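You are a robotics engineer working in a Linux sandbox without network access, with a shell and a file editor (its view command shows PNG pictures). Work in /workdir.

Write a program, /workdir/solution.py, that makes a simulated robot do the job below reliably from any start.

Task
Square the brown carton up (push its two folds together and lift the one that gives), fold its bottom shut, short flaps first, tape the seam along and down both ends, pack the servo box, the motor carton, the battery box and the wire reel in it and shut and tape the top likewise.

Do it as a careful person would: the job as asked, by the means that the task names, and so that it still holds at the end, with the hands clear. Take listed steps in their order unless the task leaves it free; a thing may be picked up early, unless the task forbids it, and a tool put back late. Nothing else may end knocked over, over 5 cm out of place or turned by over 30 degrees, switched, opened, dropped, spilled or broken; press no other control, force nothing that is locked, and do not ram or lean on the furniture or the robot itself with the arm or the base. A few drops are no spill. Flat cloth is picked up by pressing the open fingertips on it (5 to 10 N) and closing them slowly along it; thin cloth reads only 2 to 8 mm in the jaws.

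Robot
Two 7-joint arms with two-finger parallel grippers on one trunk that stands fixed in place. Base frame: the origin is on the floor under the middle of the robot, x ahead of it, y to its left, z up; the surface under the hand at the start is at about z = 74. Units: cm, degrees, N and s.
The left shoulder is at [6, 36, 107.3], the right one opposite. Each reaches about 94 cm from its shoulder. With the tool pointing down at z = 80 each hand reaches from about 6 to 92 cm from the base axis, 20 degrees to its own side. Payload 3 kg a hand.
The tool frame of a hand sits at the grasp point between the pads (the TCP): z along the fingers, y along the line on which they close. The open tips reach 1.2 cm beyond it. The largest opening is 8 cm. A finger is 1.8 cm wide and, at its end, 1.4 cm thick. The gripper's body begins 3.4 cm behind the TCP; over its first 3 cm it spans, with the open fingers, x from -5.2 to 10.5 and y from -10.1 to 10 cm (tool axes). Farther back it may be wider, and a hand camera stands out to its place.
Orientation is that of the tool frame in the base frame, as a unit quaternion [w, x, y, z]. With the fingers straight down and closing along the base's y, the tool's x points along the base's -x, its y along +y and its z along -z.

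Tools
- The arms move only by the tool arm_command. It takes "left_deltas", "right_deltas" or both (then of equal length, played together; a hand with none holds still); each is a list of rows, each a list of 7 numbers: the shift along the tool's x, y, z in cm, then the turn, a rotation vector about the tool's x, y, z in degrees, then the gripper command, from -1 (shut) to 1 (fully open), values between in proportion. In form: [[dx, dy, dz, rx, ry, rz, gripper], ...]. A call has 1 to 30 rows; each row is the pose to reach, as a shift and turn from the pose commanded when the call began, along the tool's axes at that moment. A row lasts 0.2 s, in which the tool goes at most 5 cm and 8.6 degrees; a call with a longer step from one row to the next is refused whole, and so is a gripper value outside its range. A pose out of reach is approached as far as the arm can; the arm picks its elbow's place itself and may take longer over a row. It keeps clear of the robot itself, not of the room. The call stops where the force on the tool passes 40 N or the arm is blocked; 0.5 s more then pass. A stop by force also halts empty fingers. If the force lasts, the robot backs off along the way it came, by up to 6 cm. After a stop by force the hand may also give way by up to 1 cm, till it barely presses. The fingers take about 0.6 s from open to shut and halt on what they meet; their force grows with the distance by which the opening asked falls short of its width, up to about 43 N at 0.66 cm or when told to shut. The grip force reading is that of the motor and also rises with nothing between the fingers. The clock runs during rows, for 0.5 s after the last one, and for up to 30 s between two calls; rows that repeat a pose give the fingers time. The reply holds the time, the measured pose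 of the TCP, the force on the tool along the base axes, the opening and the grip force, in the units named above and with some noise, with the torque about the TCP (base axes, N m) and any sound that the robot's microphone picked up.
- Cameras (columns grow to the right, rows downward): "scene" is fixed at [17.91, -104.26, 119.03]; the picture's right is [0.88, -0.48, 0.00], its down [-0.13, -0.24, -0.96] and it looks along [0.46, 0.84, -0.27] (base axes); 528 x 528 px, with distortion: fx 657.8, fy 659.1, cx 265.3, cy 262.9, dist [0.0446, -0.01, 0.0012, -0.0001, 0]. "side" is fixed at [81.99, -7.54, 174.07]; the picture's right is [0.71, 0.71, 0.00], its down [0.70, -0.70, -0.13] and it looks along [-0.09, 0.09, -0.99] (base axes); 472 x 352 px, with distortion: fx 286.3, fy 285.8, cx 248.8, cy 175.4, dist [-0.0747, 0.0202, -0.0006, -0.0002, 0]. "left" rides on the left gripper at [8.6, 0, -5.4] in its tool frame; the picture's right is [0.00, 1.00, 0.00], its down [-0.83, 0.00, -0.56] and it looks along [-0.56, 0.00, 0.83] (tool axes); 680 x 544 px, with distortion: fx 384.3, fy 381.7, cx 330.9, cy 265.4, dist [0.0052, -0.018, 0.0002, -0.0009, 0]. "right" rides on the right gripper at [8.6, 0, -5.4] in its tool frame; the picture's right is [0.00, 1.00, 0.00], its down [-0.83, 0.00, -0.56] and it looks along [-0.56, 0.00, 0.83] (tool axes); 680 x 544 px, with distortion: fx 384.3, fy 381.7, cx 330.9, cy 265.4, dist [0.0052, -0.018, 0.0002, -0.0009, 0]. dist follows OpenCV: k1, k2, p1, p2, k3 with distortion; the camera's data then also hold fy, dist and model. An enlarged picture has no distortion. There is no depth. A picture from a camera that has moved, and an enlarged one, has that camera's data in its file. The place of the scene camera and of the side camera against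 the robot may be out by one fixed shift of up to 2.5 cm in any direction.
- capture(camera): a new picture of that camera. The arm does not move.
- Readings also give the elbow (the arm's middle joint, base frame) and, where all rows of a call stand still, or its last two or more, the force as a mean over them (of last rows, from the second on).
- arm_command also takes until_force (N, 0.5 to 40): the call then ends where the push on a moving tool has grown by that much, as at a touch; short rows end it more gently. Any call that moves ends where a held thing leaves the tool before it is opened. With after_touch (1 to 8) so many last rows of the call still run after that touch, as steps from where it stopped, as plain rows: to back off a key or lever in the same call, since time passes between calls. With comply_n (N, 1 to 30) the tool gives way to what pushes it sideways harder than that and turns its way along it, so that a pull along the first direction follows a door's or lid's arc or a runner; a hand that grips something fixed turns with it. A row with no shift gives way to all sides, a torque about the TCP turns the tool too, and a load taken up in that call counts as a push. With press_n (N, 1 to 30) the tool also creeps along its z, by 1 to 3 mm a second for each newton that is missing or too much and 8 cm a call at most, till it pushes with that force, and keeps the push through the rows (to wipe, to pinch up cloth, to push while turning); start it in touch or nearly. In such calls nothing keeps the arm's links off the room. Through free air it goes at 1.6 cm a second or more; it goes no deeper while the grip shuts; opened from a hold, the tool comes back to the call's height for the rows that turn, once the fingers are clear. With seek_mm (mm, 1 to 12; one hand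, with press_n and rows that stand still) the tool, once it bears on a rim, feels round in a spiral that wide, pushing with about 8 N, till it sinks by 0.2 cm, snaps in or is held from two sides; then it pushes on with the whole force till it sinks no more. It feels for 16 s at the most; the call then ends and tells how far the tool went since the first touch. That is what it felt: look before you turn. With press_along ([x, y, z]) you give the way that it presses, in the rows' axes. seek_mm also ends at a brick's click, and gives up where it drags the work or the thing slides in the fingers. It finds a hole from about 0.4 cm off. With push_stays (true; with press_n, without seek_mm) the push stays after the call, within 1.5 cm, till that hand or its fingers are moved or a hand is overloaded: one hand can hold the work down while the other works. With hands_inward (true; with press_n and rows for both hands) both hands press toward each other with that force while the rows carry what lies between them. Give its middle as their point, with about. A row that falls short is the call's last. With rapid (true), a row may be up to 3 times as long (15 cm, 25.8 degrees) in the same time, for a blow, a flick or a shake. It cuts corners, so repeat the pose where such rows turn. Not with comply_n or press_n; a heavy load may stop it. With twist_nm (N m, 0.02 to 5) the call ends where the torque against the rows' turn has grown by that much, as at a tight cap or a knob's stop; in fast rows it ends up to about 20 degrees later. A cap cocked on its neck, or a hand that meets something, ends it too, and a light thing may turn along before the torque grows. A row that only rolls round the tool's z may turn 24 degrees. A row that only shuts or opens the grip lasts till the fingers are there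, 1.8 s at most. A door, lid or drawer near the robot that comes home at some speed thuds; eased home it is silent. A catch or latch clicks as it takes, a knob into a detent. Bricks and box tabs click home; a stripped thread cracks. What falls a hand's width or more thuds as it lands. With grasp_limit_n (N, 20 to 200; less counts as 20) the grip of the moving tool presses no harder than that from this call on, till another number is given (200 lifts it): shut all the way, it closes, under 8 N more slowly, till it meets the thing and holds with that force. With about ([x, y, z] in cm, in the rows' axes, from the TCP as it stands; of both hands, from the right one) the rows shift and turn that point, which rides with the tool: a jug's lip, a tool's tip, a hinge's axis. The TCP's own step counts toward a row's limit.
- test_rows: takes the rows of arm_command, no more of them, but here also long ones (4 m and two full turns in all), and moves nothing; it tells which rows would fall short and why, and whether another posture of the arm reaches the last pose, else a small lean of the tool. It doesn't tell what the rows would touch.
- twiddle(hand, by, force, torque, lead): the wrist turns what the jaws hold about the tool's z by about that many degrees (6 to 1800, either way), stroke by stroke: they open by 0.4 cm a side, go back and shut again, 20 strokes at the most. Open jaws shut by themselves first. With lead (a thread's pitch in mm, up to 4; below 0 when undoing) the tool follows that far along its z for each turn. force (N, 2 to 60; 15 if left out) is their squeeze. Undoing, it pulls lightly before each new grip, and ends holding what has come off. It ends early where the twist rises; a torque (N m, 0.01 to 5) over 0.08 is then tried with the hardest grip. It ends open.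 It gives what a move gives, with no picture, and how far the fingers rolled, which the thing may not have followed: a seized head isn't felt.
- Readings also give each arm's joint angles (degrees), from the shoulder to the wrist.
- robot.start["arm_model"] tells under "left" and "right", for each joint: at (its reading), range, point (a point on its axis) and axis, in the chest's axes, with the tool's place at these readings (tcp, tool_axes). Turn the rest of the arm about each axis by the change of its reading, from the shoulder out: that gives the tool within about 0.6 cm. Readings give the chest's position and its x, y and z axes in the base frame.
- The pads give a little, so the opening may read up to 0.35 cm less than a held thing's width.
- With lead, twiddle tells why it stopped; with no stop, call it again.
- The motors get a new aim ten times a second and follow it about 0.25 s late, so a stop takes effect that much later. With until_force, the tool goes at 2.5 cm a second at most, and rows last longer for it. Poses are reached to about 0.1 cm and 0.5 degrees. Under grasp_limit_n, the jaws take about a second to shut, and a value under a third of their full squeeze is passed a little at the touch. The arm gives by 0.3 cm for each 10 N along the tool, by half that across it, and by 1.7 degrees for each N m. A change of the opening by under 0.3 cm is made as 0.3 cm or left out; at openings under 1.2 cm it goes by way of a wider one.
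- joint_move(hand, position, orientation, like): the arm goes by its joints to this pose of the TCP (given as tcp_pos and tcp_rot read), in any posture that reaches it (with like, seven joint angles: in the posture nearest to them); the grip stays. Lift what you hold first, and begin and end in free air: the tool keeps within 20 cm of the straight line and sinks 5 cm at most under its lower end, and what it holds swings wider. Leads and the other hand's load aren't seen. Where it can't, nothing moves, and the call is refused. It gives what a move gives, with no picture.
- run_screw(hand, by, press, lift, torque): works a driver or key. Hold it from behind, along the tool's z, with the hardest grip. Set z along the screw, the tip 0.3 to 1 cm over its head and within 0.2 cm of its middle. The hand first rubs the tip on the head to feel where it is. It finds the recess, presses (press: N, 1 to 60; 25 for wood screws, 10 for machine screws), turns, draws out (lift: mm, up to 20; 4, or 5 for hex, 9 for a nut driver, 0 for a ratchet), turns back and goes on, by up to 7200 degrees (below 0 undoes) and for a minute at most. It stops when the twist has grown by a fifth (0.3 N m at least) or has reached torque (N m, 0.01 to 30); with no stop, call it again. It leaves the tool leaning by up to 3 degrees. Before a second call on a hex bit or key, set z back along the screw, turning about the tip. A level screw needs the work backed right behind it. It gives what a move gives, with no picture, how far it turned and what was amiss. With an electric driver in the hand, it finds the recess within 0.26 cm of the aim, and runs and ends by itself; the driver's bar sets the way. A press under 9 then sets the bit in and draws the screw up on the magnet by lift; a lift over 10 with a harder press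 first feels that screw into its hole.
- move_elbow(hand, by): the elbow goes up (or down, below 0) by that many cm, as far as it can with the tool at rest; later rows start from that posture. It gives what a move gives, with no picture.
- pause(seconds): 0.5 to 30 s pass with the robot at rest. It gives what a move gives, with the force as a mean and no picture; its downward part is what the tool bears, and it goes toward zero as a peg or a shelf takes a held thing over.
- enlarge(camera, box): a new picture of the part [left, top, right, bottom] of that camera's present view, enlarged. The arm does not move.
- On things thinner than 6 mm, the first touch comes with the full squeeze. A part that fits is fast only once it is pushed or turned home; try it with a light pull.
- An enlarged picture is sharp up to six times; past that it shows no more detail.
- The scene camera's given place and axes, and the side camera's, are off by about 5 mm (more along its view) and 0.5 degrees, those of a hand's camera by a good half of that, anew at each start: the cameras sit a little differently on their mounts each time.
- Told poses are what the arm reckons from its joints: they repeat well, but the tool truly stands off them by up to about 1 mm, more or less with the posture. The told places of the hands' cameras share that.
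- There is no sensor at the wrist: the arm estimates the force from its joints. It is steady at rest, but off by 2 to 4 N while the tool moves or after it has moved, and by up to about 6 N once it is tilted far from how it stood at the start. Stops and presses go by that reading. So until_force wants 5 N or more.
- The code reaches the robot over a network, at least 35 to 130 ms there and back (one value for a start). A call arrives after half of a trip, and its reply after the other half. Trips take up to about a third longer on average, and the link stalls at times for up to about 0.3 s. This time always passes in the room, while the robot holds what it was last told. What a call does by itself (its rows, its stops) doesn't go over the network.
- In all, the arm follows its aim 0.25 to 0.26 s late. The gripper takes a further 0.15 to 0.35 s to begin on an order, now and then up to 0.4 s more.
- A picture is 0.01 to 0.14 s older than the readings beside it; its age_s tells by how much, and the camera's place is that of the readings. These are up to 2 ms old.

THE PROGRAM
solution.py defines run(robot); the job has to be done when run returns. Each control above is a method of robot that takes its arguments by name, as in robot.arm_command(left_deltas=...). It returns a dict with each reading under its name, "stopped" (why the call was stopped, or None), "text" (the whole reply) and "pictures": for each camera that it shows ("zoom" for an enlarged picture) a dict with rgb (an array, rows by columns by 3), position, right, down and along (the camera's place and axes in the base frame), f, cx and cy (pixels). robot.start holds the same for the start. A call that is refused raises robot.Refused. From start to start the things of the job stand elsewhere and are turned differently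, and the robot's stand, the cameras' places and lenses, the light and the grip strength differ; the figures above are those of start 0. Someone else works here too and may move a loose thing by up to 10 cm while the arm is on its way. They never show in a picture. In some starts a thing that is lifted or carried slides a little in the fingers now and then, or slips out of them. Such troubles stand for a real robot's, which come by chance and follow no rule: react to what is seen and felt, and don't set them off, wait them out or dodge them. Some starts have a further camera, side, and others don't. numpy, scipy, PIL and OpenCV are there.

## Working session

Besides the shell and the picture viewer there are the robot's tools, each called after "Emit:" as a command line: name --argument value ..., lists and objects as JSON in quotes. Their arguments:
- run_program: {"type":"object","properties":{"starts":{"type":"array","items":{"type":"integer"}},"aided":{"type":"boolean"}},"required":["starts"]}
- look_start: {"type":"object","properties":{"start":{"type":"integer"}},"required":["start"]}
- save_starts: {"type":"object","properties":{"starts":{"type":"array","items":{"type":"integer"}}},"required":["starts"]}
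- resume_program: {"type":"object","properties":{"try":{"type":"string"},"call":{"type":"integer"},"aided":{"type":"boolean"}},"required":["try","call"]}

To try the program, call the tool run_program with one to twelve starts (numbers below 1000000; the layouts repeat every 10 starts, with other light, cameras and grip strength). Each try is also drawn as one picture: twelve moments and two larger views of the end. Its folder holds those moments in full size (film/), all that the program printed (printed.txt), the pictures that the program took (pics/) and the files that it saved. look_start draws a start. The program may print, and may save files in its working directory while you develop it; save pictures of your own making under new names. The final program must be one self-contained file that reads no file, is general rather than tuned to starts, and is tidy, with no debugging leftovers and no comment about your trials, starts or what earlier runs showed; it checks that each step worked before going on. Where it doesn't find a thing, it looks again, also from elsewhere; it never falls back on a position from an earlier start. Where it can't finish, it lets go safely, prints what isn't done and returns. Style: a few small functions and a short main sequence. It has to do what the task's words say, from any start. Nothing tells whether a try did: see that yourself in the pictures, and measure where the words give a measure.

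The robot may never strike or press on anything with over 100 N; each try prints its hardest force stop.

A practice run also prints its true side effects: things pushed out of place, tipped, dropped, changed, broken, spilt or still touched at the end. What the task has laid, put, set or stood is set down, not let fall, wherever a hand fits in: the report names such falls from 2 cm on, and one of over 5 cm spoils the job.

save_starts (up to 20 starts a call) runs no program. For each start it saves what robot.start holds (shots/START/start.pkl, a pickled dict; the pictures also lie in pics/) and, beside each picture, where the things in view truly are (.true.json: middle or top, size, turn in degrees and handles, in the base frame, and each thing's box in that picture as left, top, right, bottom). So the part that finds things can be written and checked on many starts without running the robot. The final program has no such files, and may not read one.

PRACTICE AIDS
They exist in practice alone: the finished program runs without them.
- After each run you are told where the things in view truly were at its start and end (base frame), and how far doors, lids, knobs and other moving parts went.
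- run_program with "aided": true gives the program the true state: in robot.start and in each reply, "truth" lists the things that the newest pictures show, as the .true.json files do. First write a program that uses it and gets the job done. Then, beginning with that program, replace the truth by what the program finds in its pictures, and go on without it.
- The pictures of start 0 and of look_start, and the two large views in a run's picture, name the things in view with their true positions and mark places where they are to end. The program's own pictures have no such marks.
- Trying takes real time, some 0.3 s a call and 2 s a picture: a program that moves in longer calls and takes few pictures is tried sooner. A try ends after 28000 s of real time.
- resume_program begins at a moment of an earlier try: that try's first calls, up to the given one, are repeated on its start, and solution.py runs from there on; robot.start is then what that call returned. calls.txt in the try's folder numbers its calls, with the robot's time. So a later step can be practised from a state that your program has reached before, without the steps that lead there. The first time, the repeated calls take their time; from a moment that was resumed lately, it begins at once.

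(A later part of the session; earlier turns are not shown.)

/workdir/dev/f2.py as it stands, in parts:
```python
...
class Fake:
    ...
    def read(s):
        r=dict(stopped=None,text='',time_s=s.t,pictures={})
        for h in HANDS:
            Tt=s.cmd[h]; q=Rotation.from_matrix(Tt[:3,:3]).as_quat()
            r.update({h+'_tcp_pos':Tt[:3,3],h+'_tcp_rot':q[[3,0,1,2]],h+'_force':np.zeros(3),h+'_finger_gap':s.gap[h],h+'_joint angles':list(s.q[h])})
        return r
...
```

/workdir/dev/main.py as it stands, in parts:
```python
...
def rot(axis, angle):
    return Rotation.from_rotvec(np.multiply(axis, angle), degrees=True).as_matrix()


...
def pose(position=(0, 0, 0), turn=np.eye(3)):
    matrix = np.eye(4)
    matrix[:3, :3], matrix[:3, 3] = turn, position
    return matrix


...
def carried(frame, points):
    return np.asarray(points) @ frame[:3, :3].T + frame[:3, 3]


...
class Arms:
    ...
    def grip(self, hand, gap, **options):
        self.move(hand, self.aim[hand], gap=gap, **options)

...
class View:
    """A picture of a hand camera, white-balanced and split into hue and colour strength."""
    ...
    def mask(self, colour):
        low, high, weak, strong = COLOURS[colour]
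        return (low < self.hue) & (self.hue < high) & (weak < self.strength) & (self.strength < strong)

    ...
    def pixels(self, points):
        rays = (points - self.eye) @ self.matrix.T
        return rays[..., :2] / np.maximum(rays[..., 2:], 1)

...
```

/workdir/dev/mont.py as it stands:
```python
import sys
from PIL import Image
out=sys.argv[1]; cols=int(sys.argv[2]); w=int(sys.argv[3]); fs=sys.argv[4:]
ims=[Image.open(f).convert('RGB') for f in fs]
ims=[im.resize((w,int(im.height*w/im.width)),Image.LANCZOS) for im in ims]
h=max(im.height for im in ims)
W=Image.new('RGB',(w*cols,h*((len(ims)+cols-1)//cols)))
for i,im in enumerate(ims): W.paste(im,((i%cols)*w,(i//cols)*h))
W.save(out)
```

```bash
cd /workdir && sed -i 's/L = \[l for l in open(.detail.txt.) if not l.startswith((.  ., .==., .CONTRAST., .TOP., .OFFSET.))\]/L = [l for l in open("detail.txt") if not l.startswith(("  ", "==", "CONTRAST", "TOP", "OFFSET"))]/' dev/wrap.py; head -52 runs/049_start3/printed.txt | cut -c1-170; cd runs/049_start3; python3 ../../dev/mont.py ../../tmp/m.jpg 5 310 $(ls g_*.jpg | sed -n '2,11p;15,24p')
```

```text
  #1 t3 find_thing:371  r[ 73.  -34.6 114.2] F[ 0 -1 -1] g8.0
  fit1 gun [ 73.22 -31.89   2.28] overlap 0.931 (0.1s)
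  #3 t5 find_thing:371  r[ 74.4 -27.7 101.1] F[-1  0  0] g8.0
  fit2 gun [ 73.21 -31.85   2.4 ] overlap 0.950 (0.1s)
   ERR tape gun [0.12 0.14 0.  ] yaw 0.4
start [{'centre': [73.1, -32.0, 76.9], 'yaw': 2.0, 'tilt': 0, 'foot_top_z': [74.0, 79.8], 'handles': [[63.9, -34.1, 76.9]]}] M [-0.14, -0.22, -0.16]
  #7 t9 flip:972  r[ 59.3 -34.4  80.9] F[0 0 0] g5.0
  #8 t12 flip:973  r[ 59.3 -34.2  76.9] F[ 0 -1  1] g5.0
  #9 t15 flip:974  r[ 59.4 -34.2  76.9] F[ 0 -1  1] g2.2 G18
gripped [{'centre': [73.1, -32.0, 76.9], 'yaw': 2.0, 'tilt': 0, 'foot_top_z': [74.0, 79.8], 'handles': [[63.9, -34.0, 76.9]]}] M [0.07, -0.18, -0.14]
  #11 t18 flip:976  r[ 64.7 -34.   91.2] F[-1 -1 -4] g2.2 G22
e30 [{'centre': [76.4, -31.8, 84.0], 'yaw': 2.0, 'tilt': 31, 'foot_top_z': [73.6, 94.4], 'handles': [[68.5, -33.9, 88.8]]}] M [-0.14, 0.12, -0.17]
  #13 t21 flip:978  r[ 81.3 -33.4 102.5] F[-1  1 -6] g2.2 G23
e70 [{'centre': [86.3, -31.4, 89.5], 'yaw': 3.0, 'tilt': 68, 'foot_top_z': [74.2, 104.8], 'handles': [[82.8, -33.3, 98.1]]}] M [-0.26, -0.07, -0.05]
  #15 t22 flip:980  r[ 81.2 -33.4 110.4] F[ 0  0 -5] g2.2 G22
hang [{'centre': [86.2, -31.5, 97.4], 'yaw': 2.0, 'tilt': 68, 'foot_top_z': [82.1, 112.7], 'handles': [[82.7, -33.4, 106.1]]}] M [0.14, 0.25, -0.18]
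  #17 t28 flip:984  r[ 81.2 -29.7 110.5] F[ 0 -1 -4] g2.2 G22
turned [{'centre': [77.3, -31.5, 97.1], 'yaw': -179.0, 'tilt': 73, 'foot_top_z': [81.6, 112.7], 'handles': [[80.1, -29.7, 106.1]]}] M [0.26, -0.44, -0.07]
  #19 t30 flip:986  r[ 81.2 -29.6 110.5] F[-2  0 -2] g2.2 G23
tilted [{'centre': [86.8, -31.1, 97.6], 'yaw': 3.0, 'tilt': 112, 'foot_top_z': [82.3, 112.9], 'handles': [[83.2, -29.5, 106.3]]}] M [-0.08, 0.28, -0.05]
  #21 t33 flip:988  r[ 81.2 -29.6 102.5] F[-1 -1 -2] g2.2 G22
down [{'centre': [86.5, -31.1, 89.6], 'yaw': 3.0, 'tilt': 111, 'foot_top_z': [74.2, 104.9], 'handles': [[83.1, -29.5, 98.3]]}] M [0.25, 0.21, 0.06]
  #23 t36 flip:990  r[ 64.5 -30.4  91.3] F[-1  0  0] g2.2 G22
b30 [{'centre': [76.7, -31.5, 84.1], 'yaw': 3.0, 'tilt': 148, 'foot_top_z': [73.4, 94.7], 'handles': [[68.7, -30.2, 89.1]]}] M [0.32, -0.32, 0.09]
  #25 t39 flip:992  r[ 59.2 -30.5  77. ] F[-1 -1 -1] g2.2 G22
b0 [{'centre': [73.5, -31.6, 77.0], 'yaw': 3.0, 'tilt': 179, 'foot_top_z': [73.8, 80.2], 'handles': [[64.1, -30.3, 77.1]]}] M [0.07, -0.49, -0.06]
  #27 t41 flip:994  r[ 59.2 -30.6  76.9] F[-1  0 -2] g5.0
  #28 t42 flip:995  r[ 59.2 -30.6  91.8] F[-1 -1  1] g5.0
free [{'centre': [73.2, -31.5, 76.7], 'yaw': 3.0, 'tilt': 176, 'foot_top_z': [72.7, 80.8], 'handles': [[63.8, -30.3, 76.1]]}] M [0.14, -0.04, -0.13]
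  #30 t46 run:1005  r[ 74.1 -28.4 114.2] F[-1 -2  0] g8.0
  #32 t47 run:1005  r[ 74.4 -27.6 101.2] F[-1  0  0] g8.0
  #34 t50 run:1005  r[ 76.8 -31.9 101.3] F[-1  0  0] g8.0
  #36 t55 run:1005  r[ 69.1 -30.4 101.2] F[-1  0  0] g8.0
  #38 t59 run:1010  r[ 76.9 -32.7  83. ] F[-1 -1  1] g0.0 G22
  #39 t61 run:1011  r[ 77.1 -32.8  81.2] F[ 1 -1  1] g0.0 G22 stopped=stopped in row 1 (right hand): the force on the tool changed by as much as was asked; the commanded 
pressed [{'centre': [73.1, -31.5, 76.8], 'yaw': 3.0, 'tilt': 178, 'foot_top_z': [73.4, 80.3], 'handles': [[63.7, -30.2, 76.5]]}] M [0.06, -0.02, -0.06]
  #41 t63 run:1014  r[ 71.2 -32.6  81.2] F[ 2 -1 16] g0.0 G21
dragged [{'centre': [67.2, -31.2, 76.9], 'yaw': 3.0, 'tilt': 180, 'foot_top_z': [74.0, 79.8], 'handles': [[57.8, -30.0, 76.9]]}] M [0.27, 0.06, -0.07]
  #43 t65 run:1016  r[ 77.  -32.6  81.2] F[-5 -1 14] g0.0 G22
back [{'centre': [73.0, -31.3, 76.9], 'yaw': 3.0, 'tilt': 180, 'foot_top_z': [74.0, 79.8], 'handles': [[63.6, -30.0, 76.9]]}] M [-0.16, -0.13, -0.12]
  #45 t67 run:1018  r[ 77.1 -32.6  92.2] F[ 0  0 -2] g0.0 G22
  #46 t71 flip:972  r[ 59.1 -30.5  81. ] F[-1 -1  0] g5.02
  #47 t73 flip:973  r[ 59.1 -30.6  76.9] F[-1  1  0] g5.02
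  #48 t76 flip:974  r[ 59.2 -30.6  77. ] F[0 1 0] g2.21 G20
gripped [{'centre': [72.8, -31.5, 76.7], 'yaw': 4.0, 'tilt': 176, 'foot_top_z': [72.8, 80.7], 'handles': [[63.4, -30.3, 76.1]]}] M [0.07, -0.05, 0.11]
  #50 t78 flip:976  r[ 64.4 -30.3  91.2] F[-1  0 -3] g2.18 G20
e30 [{'centre': [75.8, -31.6, 83.4], 'yaw': 3.0, 'tilt': 152, 'foot_top_z': [73.5, 93.2], 'handles': [[67.5, -30.2, 87.8]]}] M [0.23, 0.24, -0.16]
  #52 t82 flip:978  r[ 81.1 -29.6 102.5] F[ 0  0 -4] g2.2 G20
e70 [{'centre': [84.8, -31.2, 88.9], 'yaw': 2.0, 'tilt': 112, 'foot_top_z': [73.6, 104.2], 'handles': [[81.2, -29.6, 97.6]]}] M [-0.07, 0.03, -0.18]
  #54 t83 flip:980  r[ 81.  -29.7 110.5] F[ 0 -1 -5] g2.2 G20
hang [{'centre': [84.1, -31.3, 96.6], 'yaw': 3.0, 'tilt': 110, 'foot_top_z': [81.2, 112.1], 'handles': [[80.9, -29.7, 105.4]]}] M [0.3, 0.17, 0.01]
  #56 t88 flip:984  r[ 81.3 -33.3 110.6] F[-1  0 -4] g2.2 G20
```

View /workdir/tmp/m.jpg

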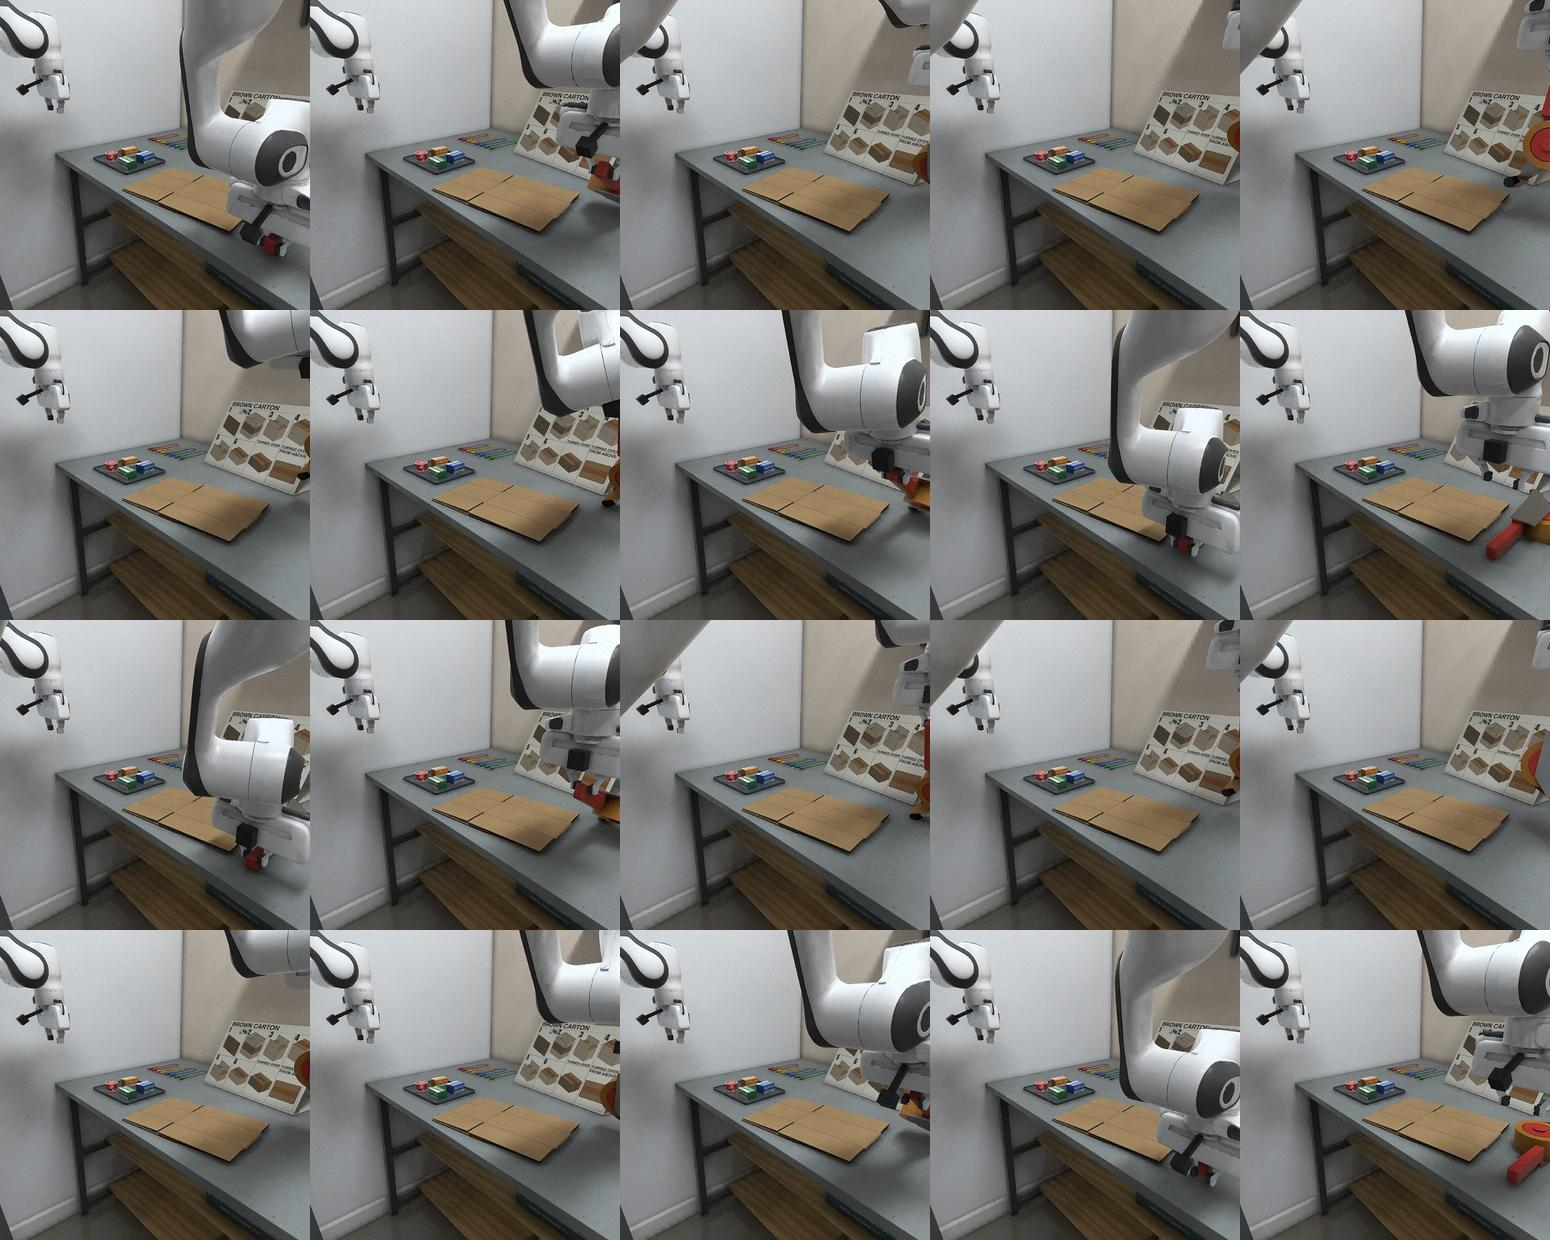

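```bash
cd /workdir
cat > tmp/g1.py <<'E'
import sys,pickle
exec(open('/workdir/dev/main.py').read())
home,views=pickle.load(open('/workdir/runs/049_start3/views.pkl','rb'))
G=pose((73.2,-31.5,76.9),rot(Z,3))
ims=[]
for pic,truth in views:
    v=View(pic,np.zeros(3))
    lens = np.array([[pic["f"], 0, pic["cx"]], [0, pic.get("fy", pic["f"]), pic["cy"]], [0, 0, 1]])
    rgb = cv2.undistort(pic["rgb"], lens, np.array(pic.get("dist", np.zeros(5))))
    u,w=np.meshgrid(np.arange(-18,18,0.05),np.arange(9,-9,-0.05))
    P=carried(G,np.stack([u,w,0*u+2.45],-1))
    px=np.float32(v.pixels(P))
    im=cv2.remap(rgb,px,None,cv2.INTER_LINEAR)
    m=cv2.remap(np.uint8(v.mask('gun')),px,None,cv2.INTER_NEAREST)
    cv2.drawContours(im, cv2.findContours(m, cv2.RETR_LIST, cv2.CHAIN_APPROX_NONE)[0], -1, (0,255,255), 1)
    for a in range(-18,18,2):
        cv2.line(im,(int((a+18)*20),0),(int((a+18)*20),360),(0,0,255) if a==0 else (90,90,90),1)
    for a in range(-8,9,2):
        cv2.line(im,(0,int((9-a)*20)),(720,int((9-a)*20)),(0,0,255) if a==0 else (90,90,90),1)
    ims.append(im)
cv2.imwrite('/workdir/tmp/m.jpg',np.vstack([np.hstack(ims[:2]),np.hstack(ims[2:])])[...,::-1])
E
python3 tmp/g1.py
```

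```text
(no output)
```

View /workdir/tmp/m.jpg

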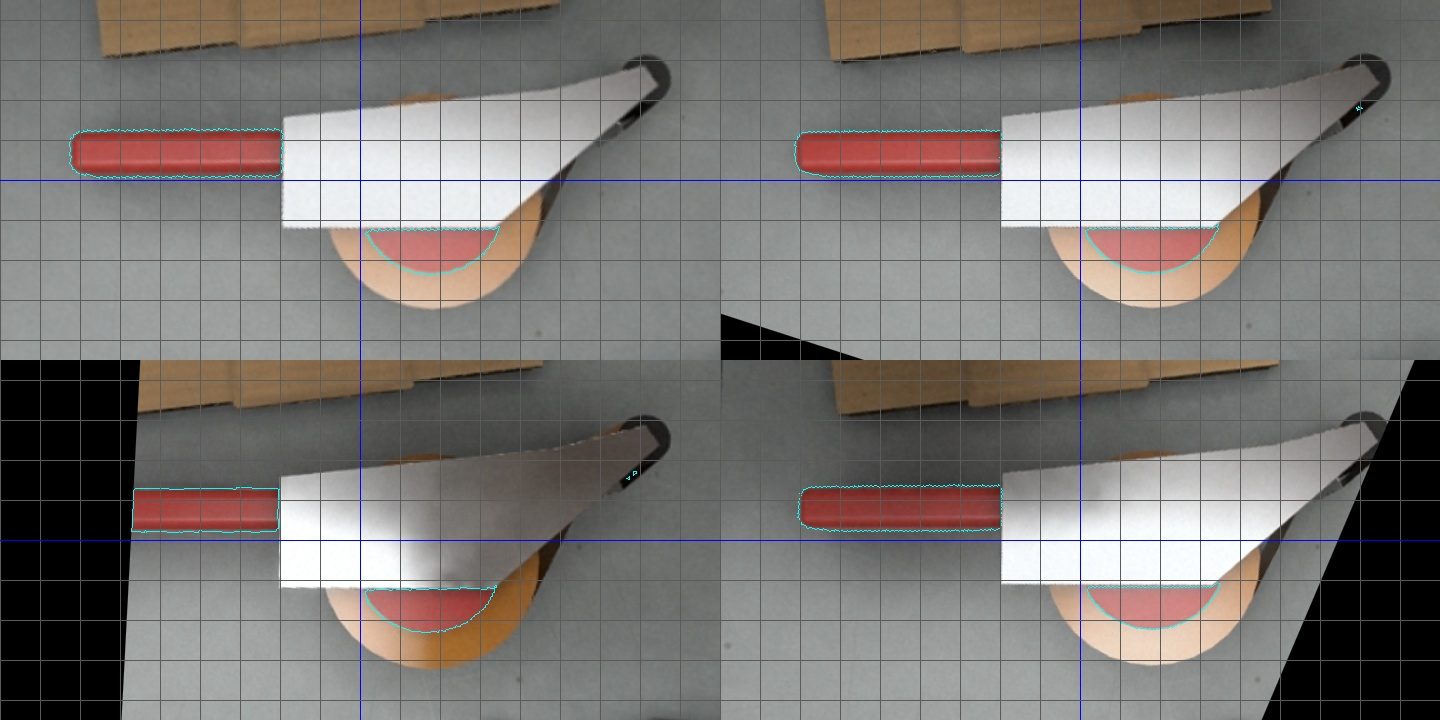

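```bash
cd /workdir && cat > tmp/sh.py <<'E'
import pickle,sys,re,glob,numpy as np
for d in sorted(sum([glob.glob(f'runs/{p}_start*') for p in sys.argv[1:]],[])):
    L=pickle.load(open(d+'/log.pkl','rb')); T=open(d+'/detail.txt').read()
    for m in re.finditer(r'== fold the short (\w+) flaps\n(.*?)\n== ',T,re.S):
        fits=[np.array(x.split(),float) for x in re.findall(r'card \[(.*?)\]',m[2])]
        last=max(map(int,re.findall(r'#(\d+)',m[2])))
        ang={}
        for n,k,r in L[last:last+8]:
            if isinstance(r,dict):
                for t in r.get('truth') or []:
                    if re.search(f'(left|right) {m[1]} flap',t['name']): ang[t['name'][13:18]]=t['now']
        F=re.findall(r'pause l\S*.*?F(\[.*?\]).*?F(\[.*?\])',m[2])
        s=[(b[:2]-a[:2])@(0.94,-0.34) for a,b in zip(fits,fits[1:])]
        print(d[5:],m[1],'start',fits[0][4],'slid',np.round(s,2),ang,F)
E
python3 tmp/sh.py 047 048
```

```text
047_start40 bottom start -0.7 slid [0.43] {'right': 90.9, 'left ': 84.1} [('[ 4 -1  4]', '[-3  2  2]')]
047_start40 top start -36.39 slid [0.1] {'left ': 88.0, 'right': 86.2} [('[4 0 3]', '[-3  2  2]')]
047_start42 bottom start -0.43 slid [0.02] {'right': 89.7, 'left ': 86.2} [('[ 4 -2  3]', '[-2  1  2]')]
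047_start42 top start -34.31 slid [-0.04] {'left ': 87.9, 'right': 86.4} [('[ 2 -2  2]', '[-2  2  3]')]
047_start46 bottom start -0.27 slid [0.17] {'right': 87.2, 'left ': 87.7} [('[ 3 -1  3]', '[-2  2  1]')]
047_start46 top start -39.41 slid [0.06] {'left ': 86.9, 'right': 87.2} [('[ 3 -1  2]', '[-3  4  3]')]
047_start48 bottom start -0.37 slid [0.26] {'right': 90.0, 'left ': 85.5} [('[3 0 3]', '[-2  2  1]')]
047_start48 top start -36.89 slid [-0.05] {'left ': 87.7, 'right': 87.0} [('[1 1 3]', '[-2  2  3]')]
047_start49 bottom start 0.36 slid [-0.24] {'right': 90.1, 'left ': 85.2} [('[ 2 -2  4]', '[-4  4  1]')]
047_start49 top start -35.76 slid [-0.35] {'left ': 87.7, 'right': 85.6} [('[4 0 3]', '[-3  2  2]')]
048_start49 bottom start 0.2 slid [-0.08] {'right': 88.2, 'left ': 87.8} [('[ 4 -2  3]', '[-2  1  0]')]
048_start49 top start -36.89 slid [-0.1] {'left ': 87.7, 'right': 86.2} [('[ 2 -2  2]', '[-3  2  0]')]
048_start51 bottom start -0.75 slid [0.24] {'right': 88.0, 'left ': 85.6} [('[5 1 3]', '[-4  1  1]')]
048_start51 top start -35.48 slid [0.32] {'left ': 87.8, 'right': 84.0} [('[4 0 2]', '[-4  2  1]')]
048_start53 bottom start -0.37 slid [-0.03] {'right': 86.4, 'left ': 87.4} [('[ 3 -2  1]', '[-4 -2  1]')]
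048_start53 top start -38.16 slid [0.01] {'left ': 86.5, 'right': 86.6} [('[ 3 -3  5]', '[-2  2  2]')]
048_start54 bottom start 0.58 slid [0.35] {'right': 89.9, 'left ': 85.8} [('[ 2 -2  3]', '[-4  2  1]')]
048_start54 top start -35.99 slid [0.23] {'left ': 87.1, 'right': 85.6} [('[ 3 -5  3]', '[-4  2  1]')]
048_start55 bottom start -0.7 slid [0.39] {'right': 90.0, 'left ': 85.0} [('[ 4 -2  4]', '[-5  1 -1]')]
048_start55 top start -35.49 slid [0.84] {'left ': 92.6, 'right': 82.2} [('[ 3 -1  7]', '[-3  1  2]')]
048_start57 bottom start -0.39 slid [-0.11] {'right': 85.7, 'left ': 88.6} [('[ 2 -2  1]', '[-1  0  3]')]
048_start57 top start -35.9 slid [0.19] {'left ': 86.9, 'right': 85.9} [('[ 2 -2  2]', '[-2  1  2]')]
```

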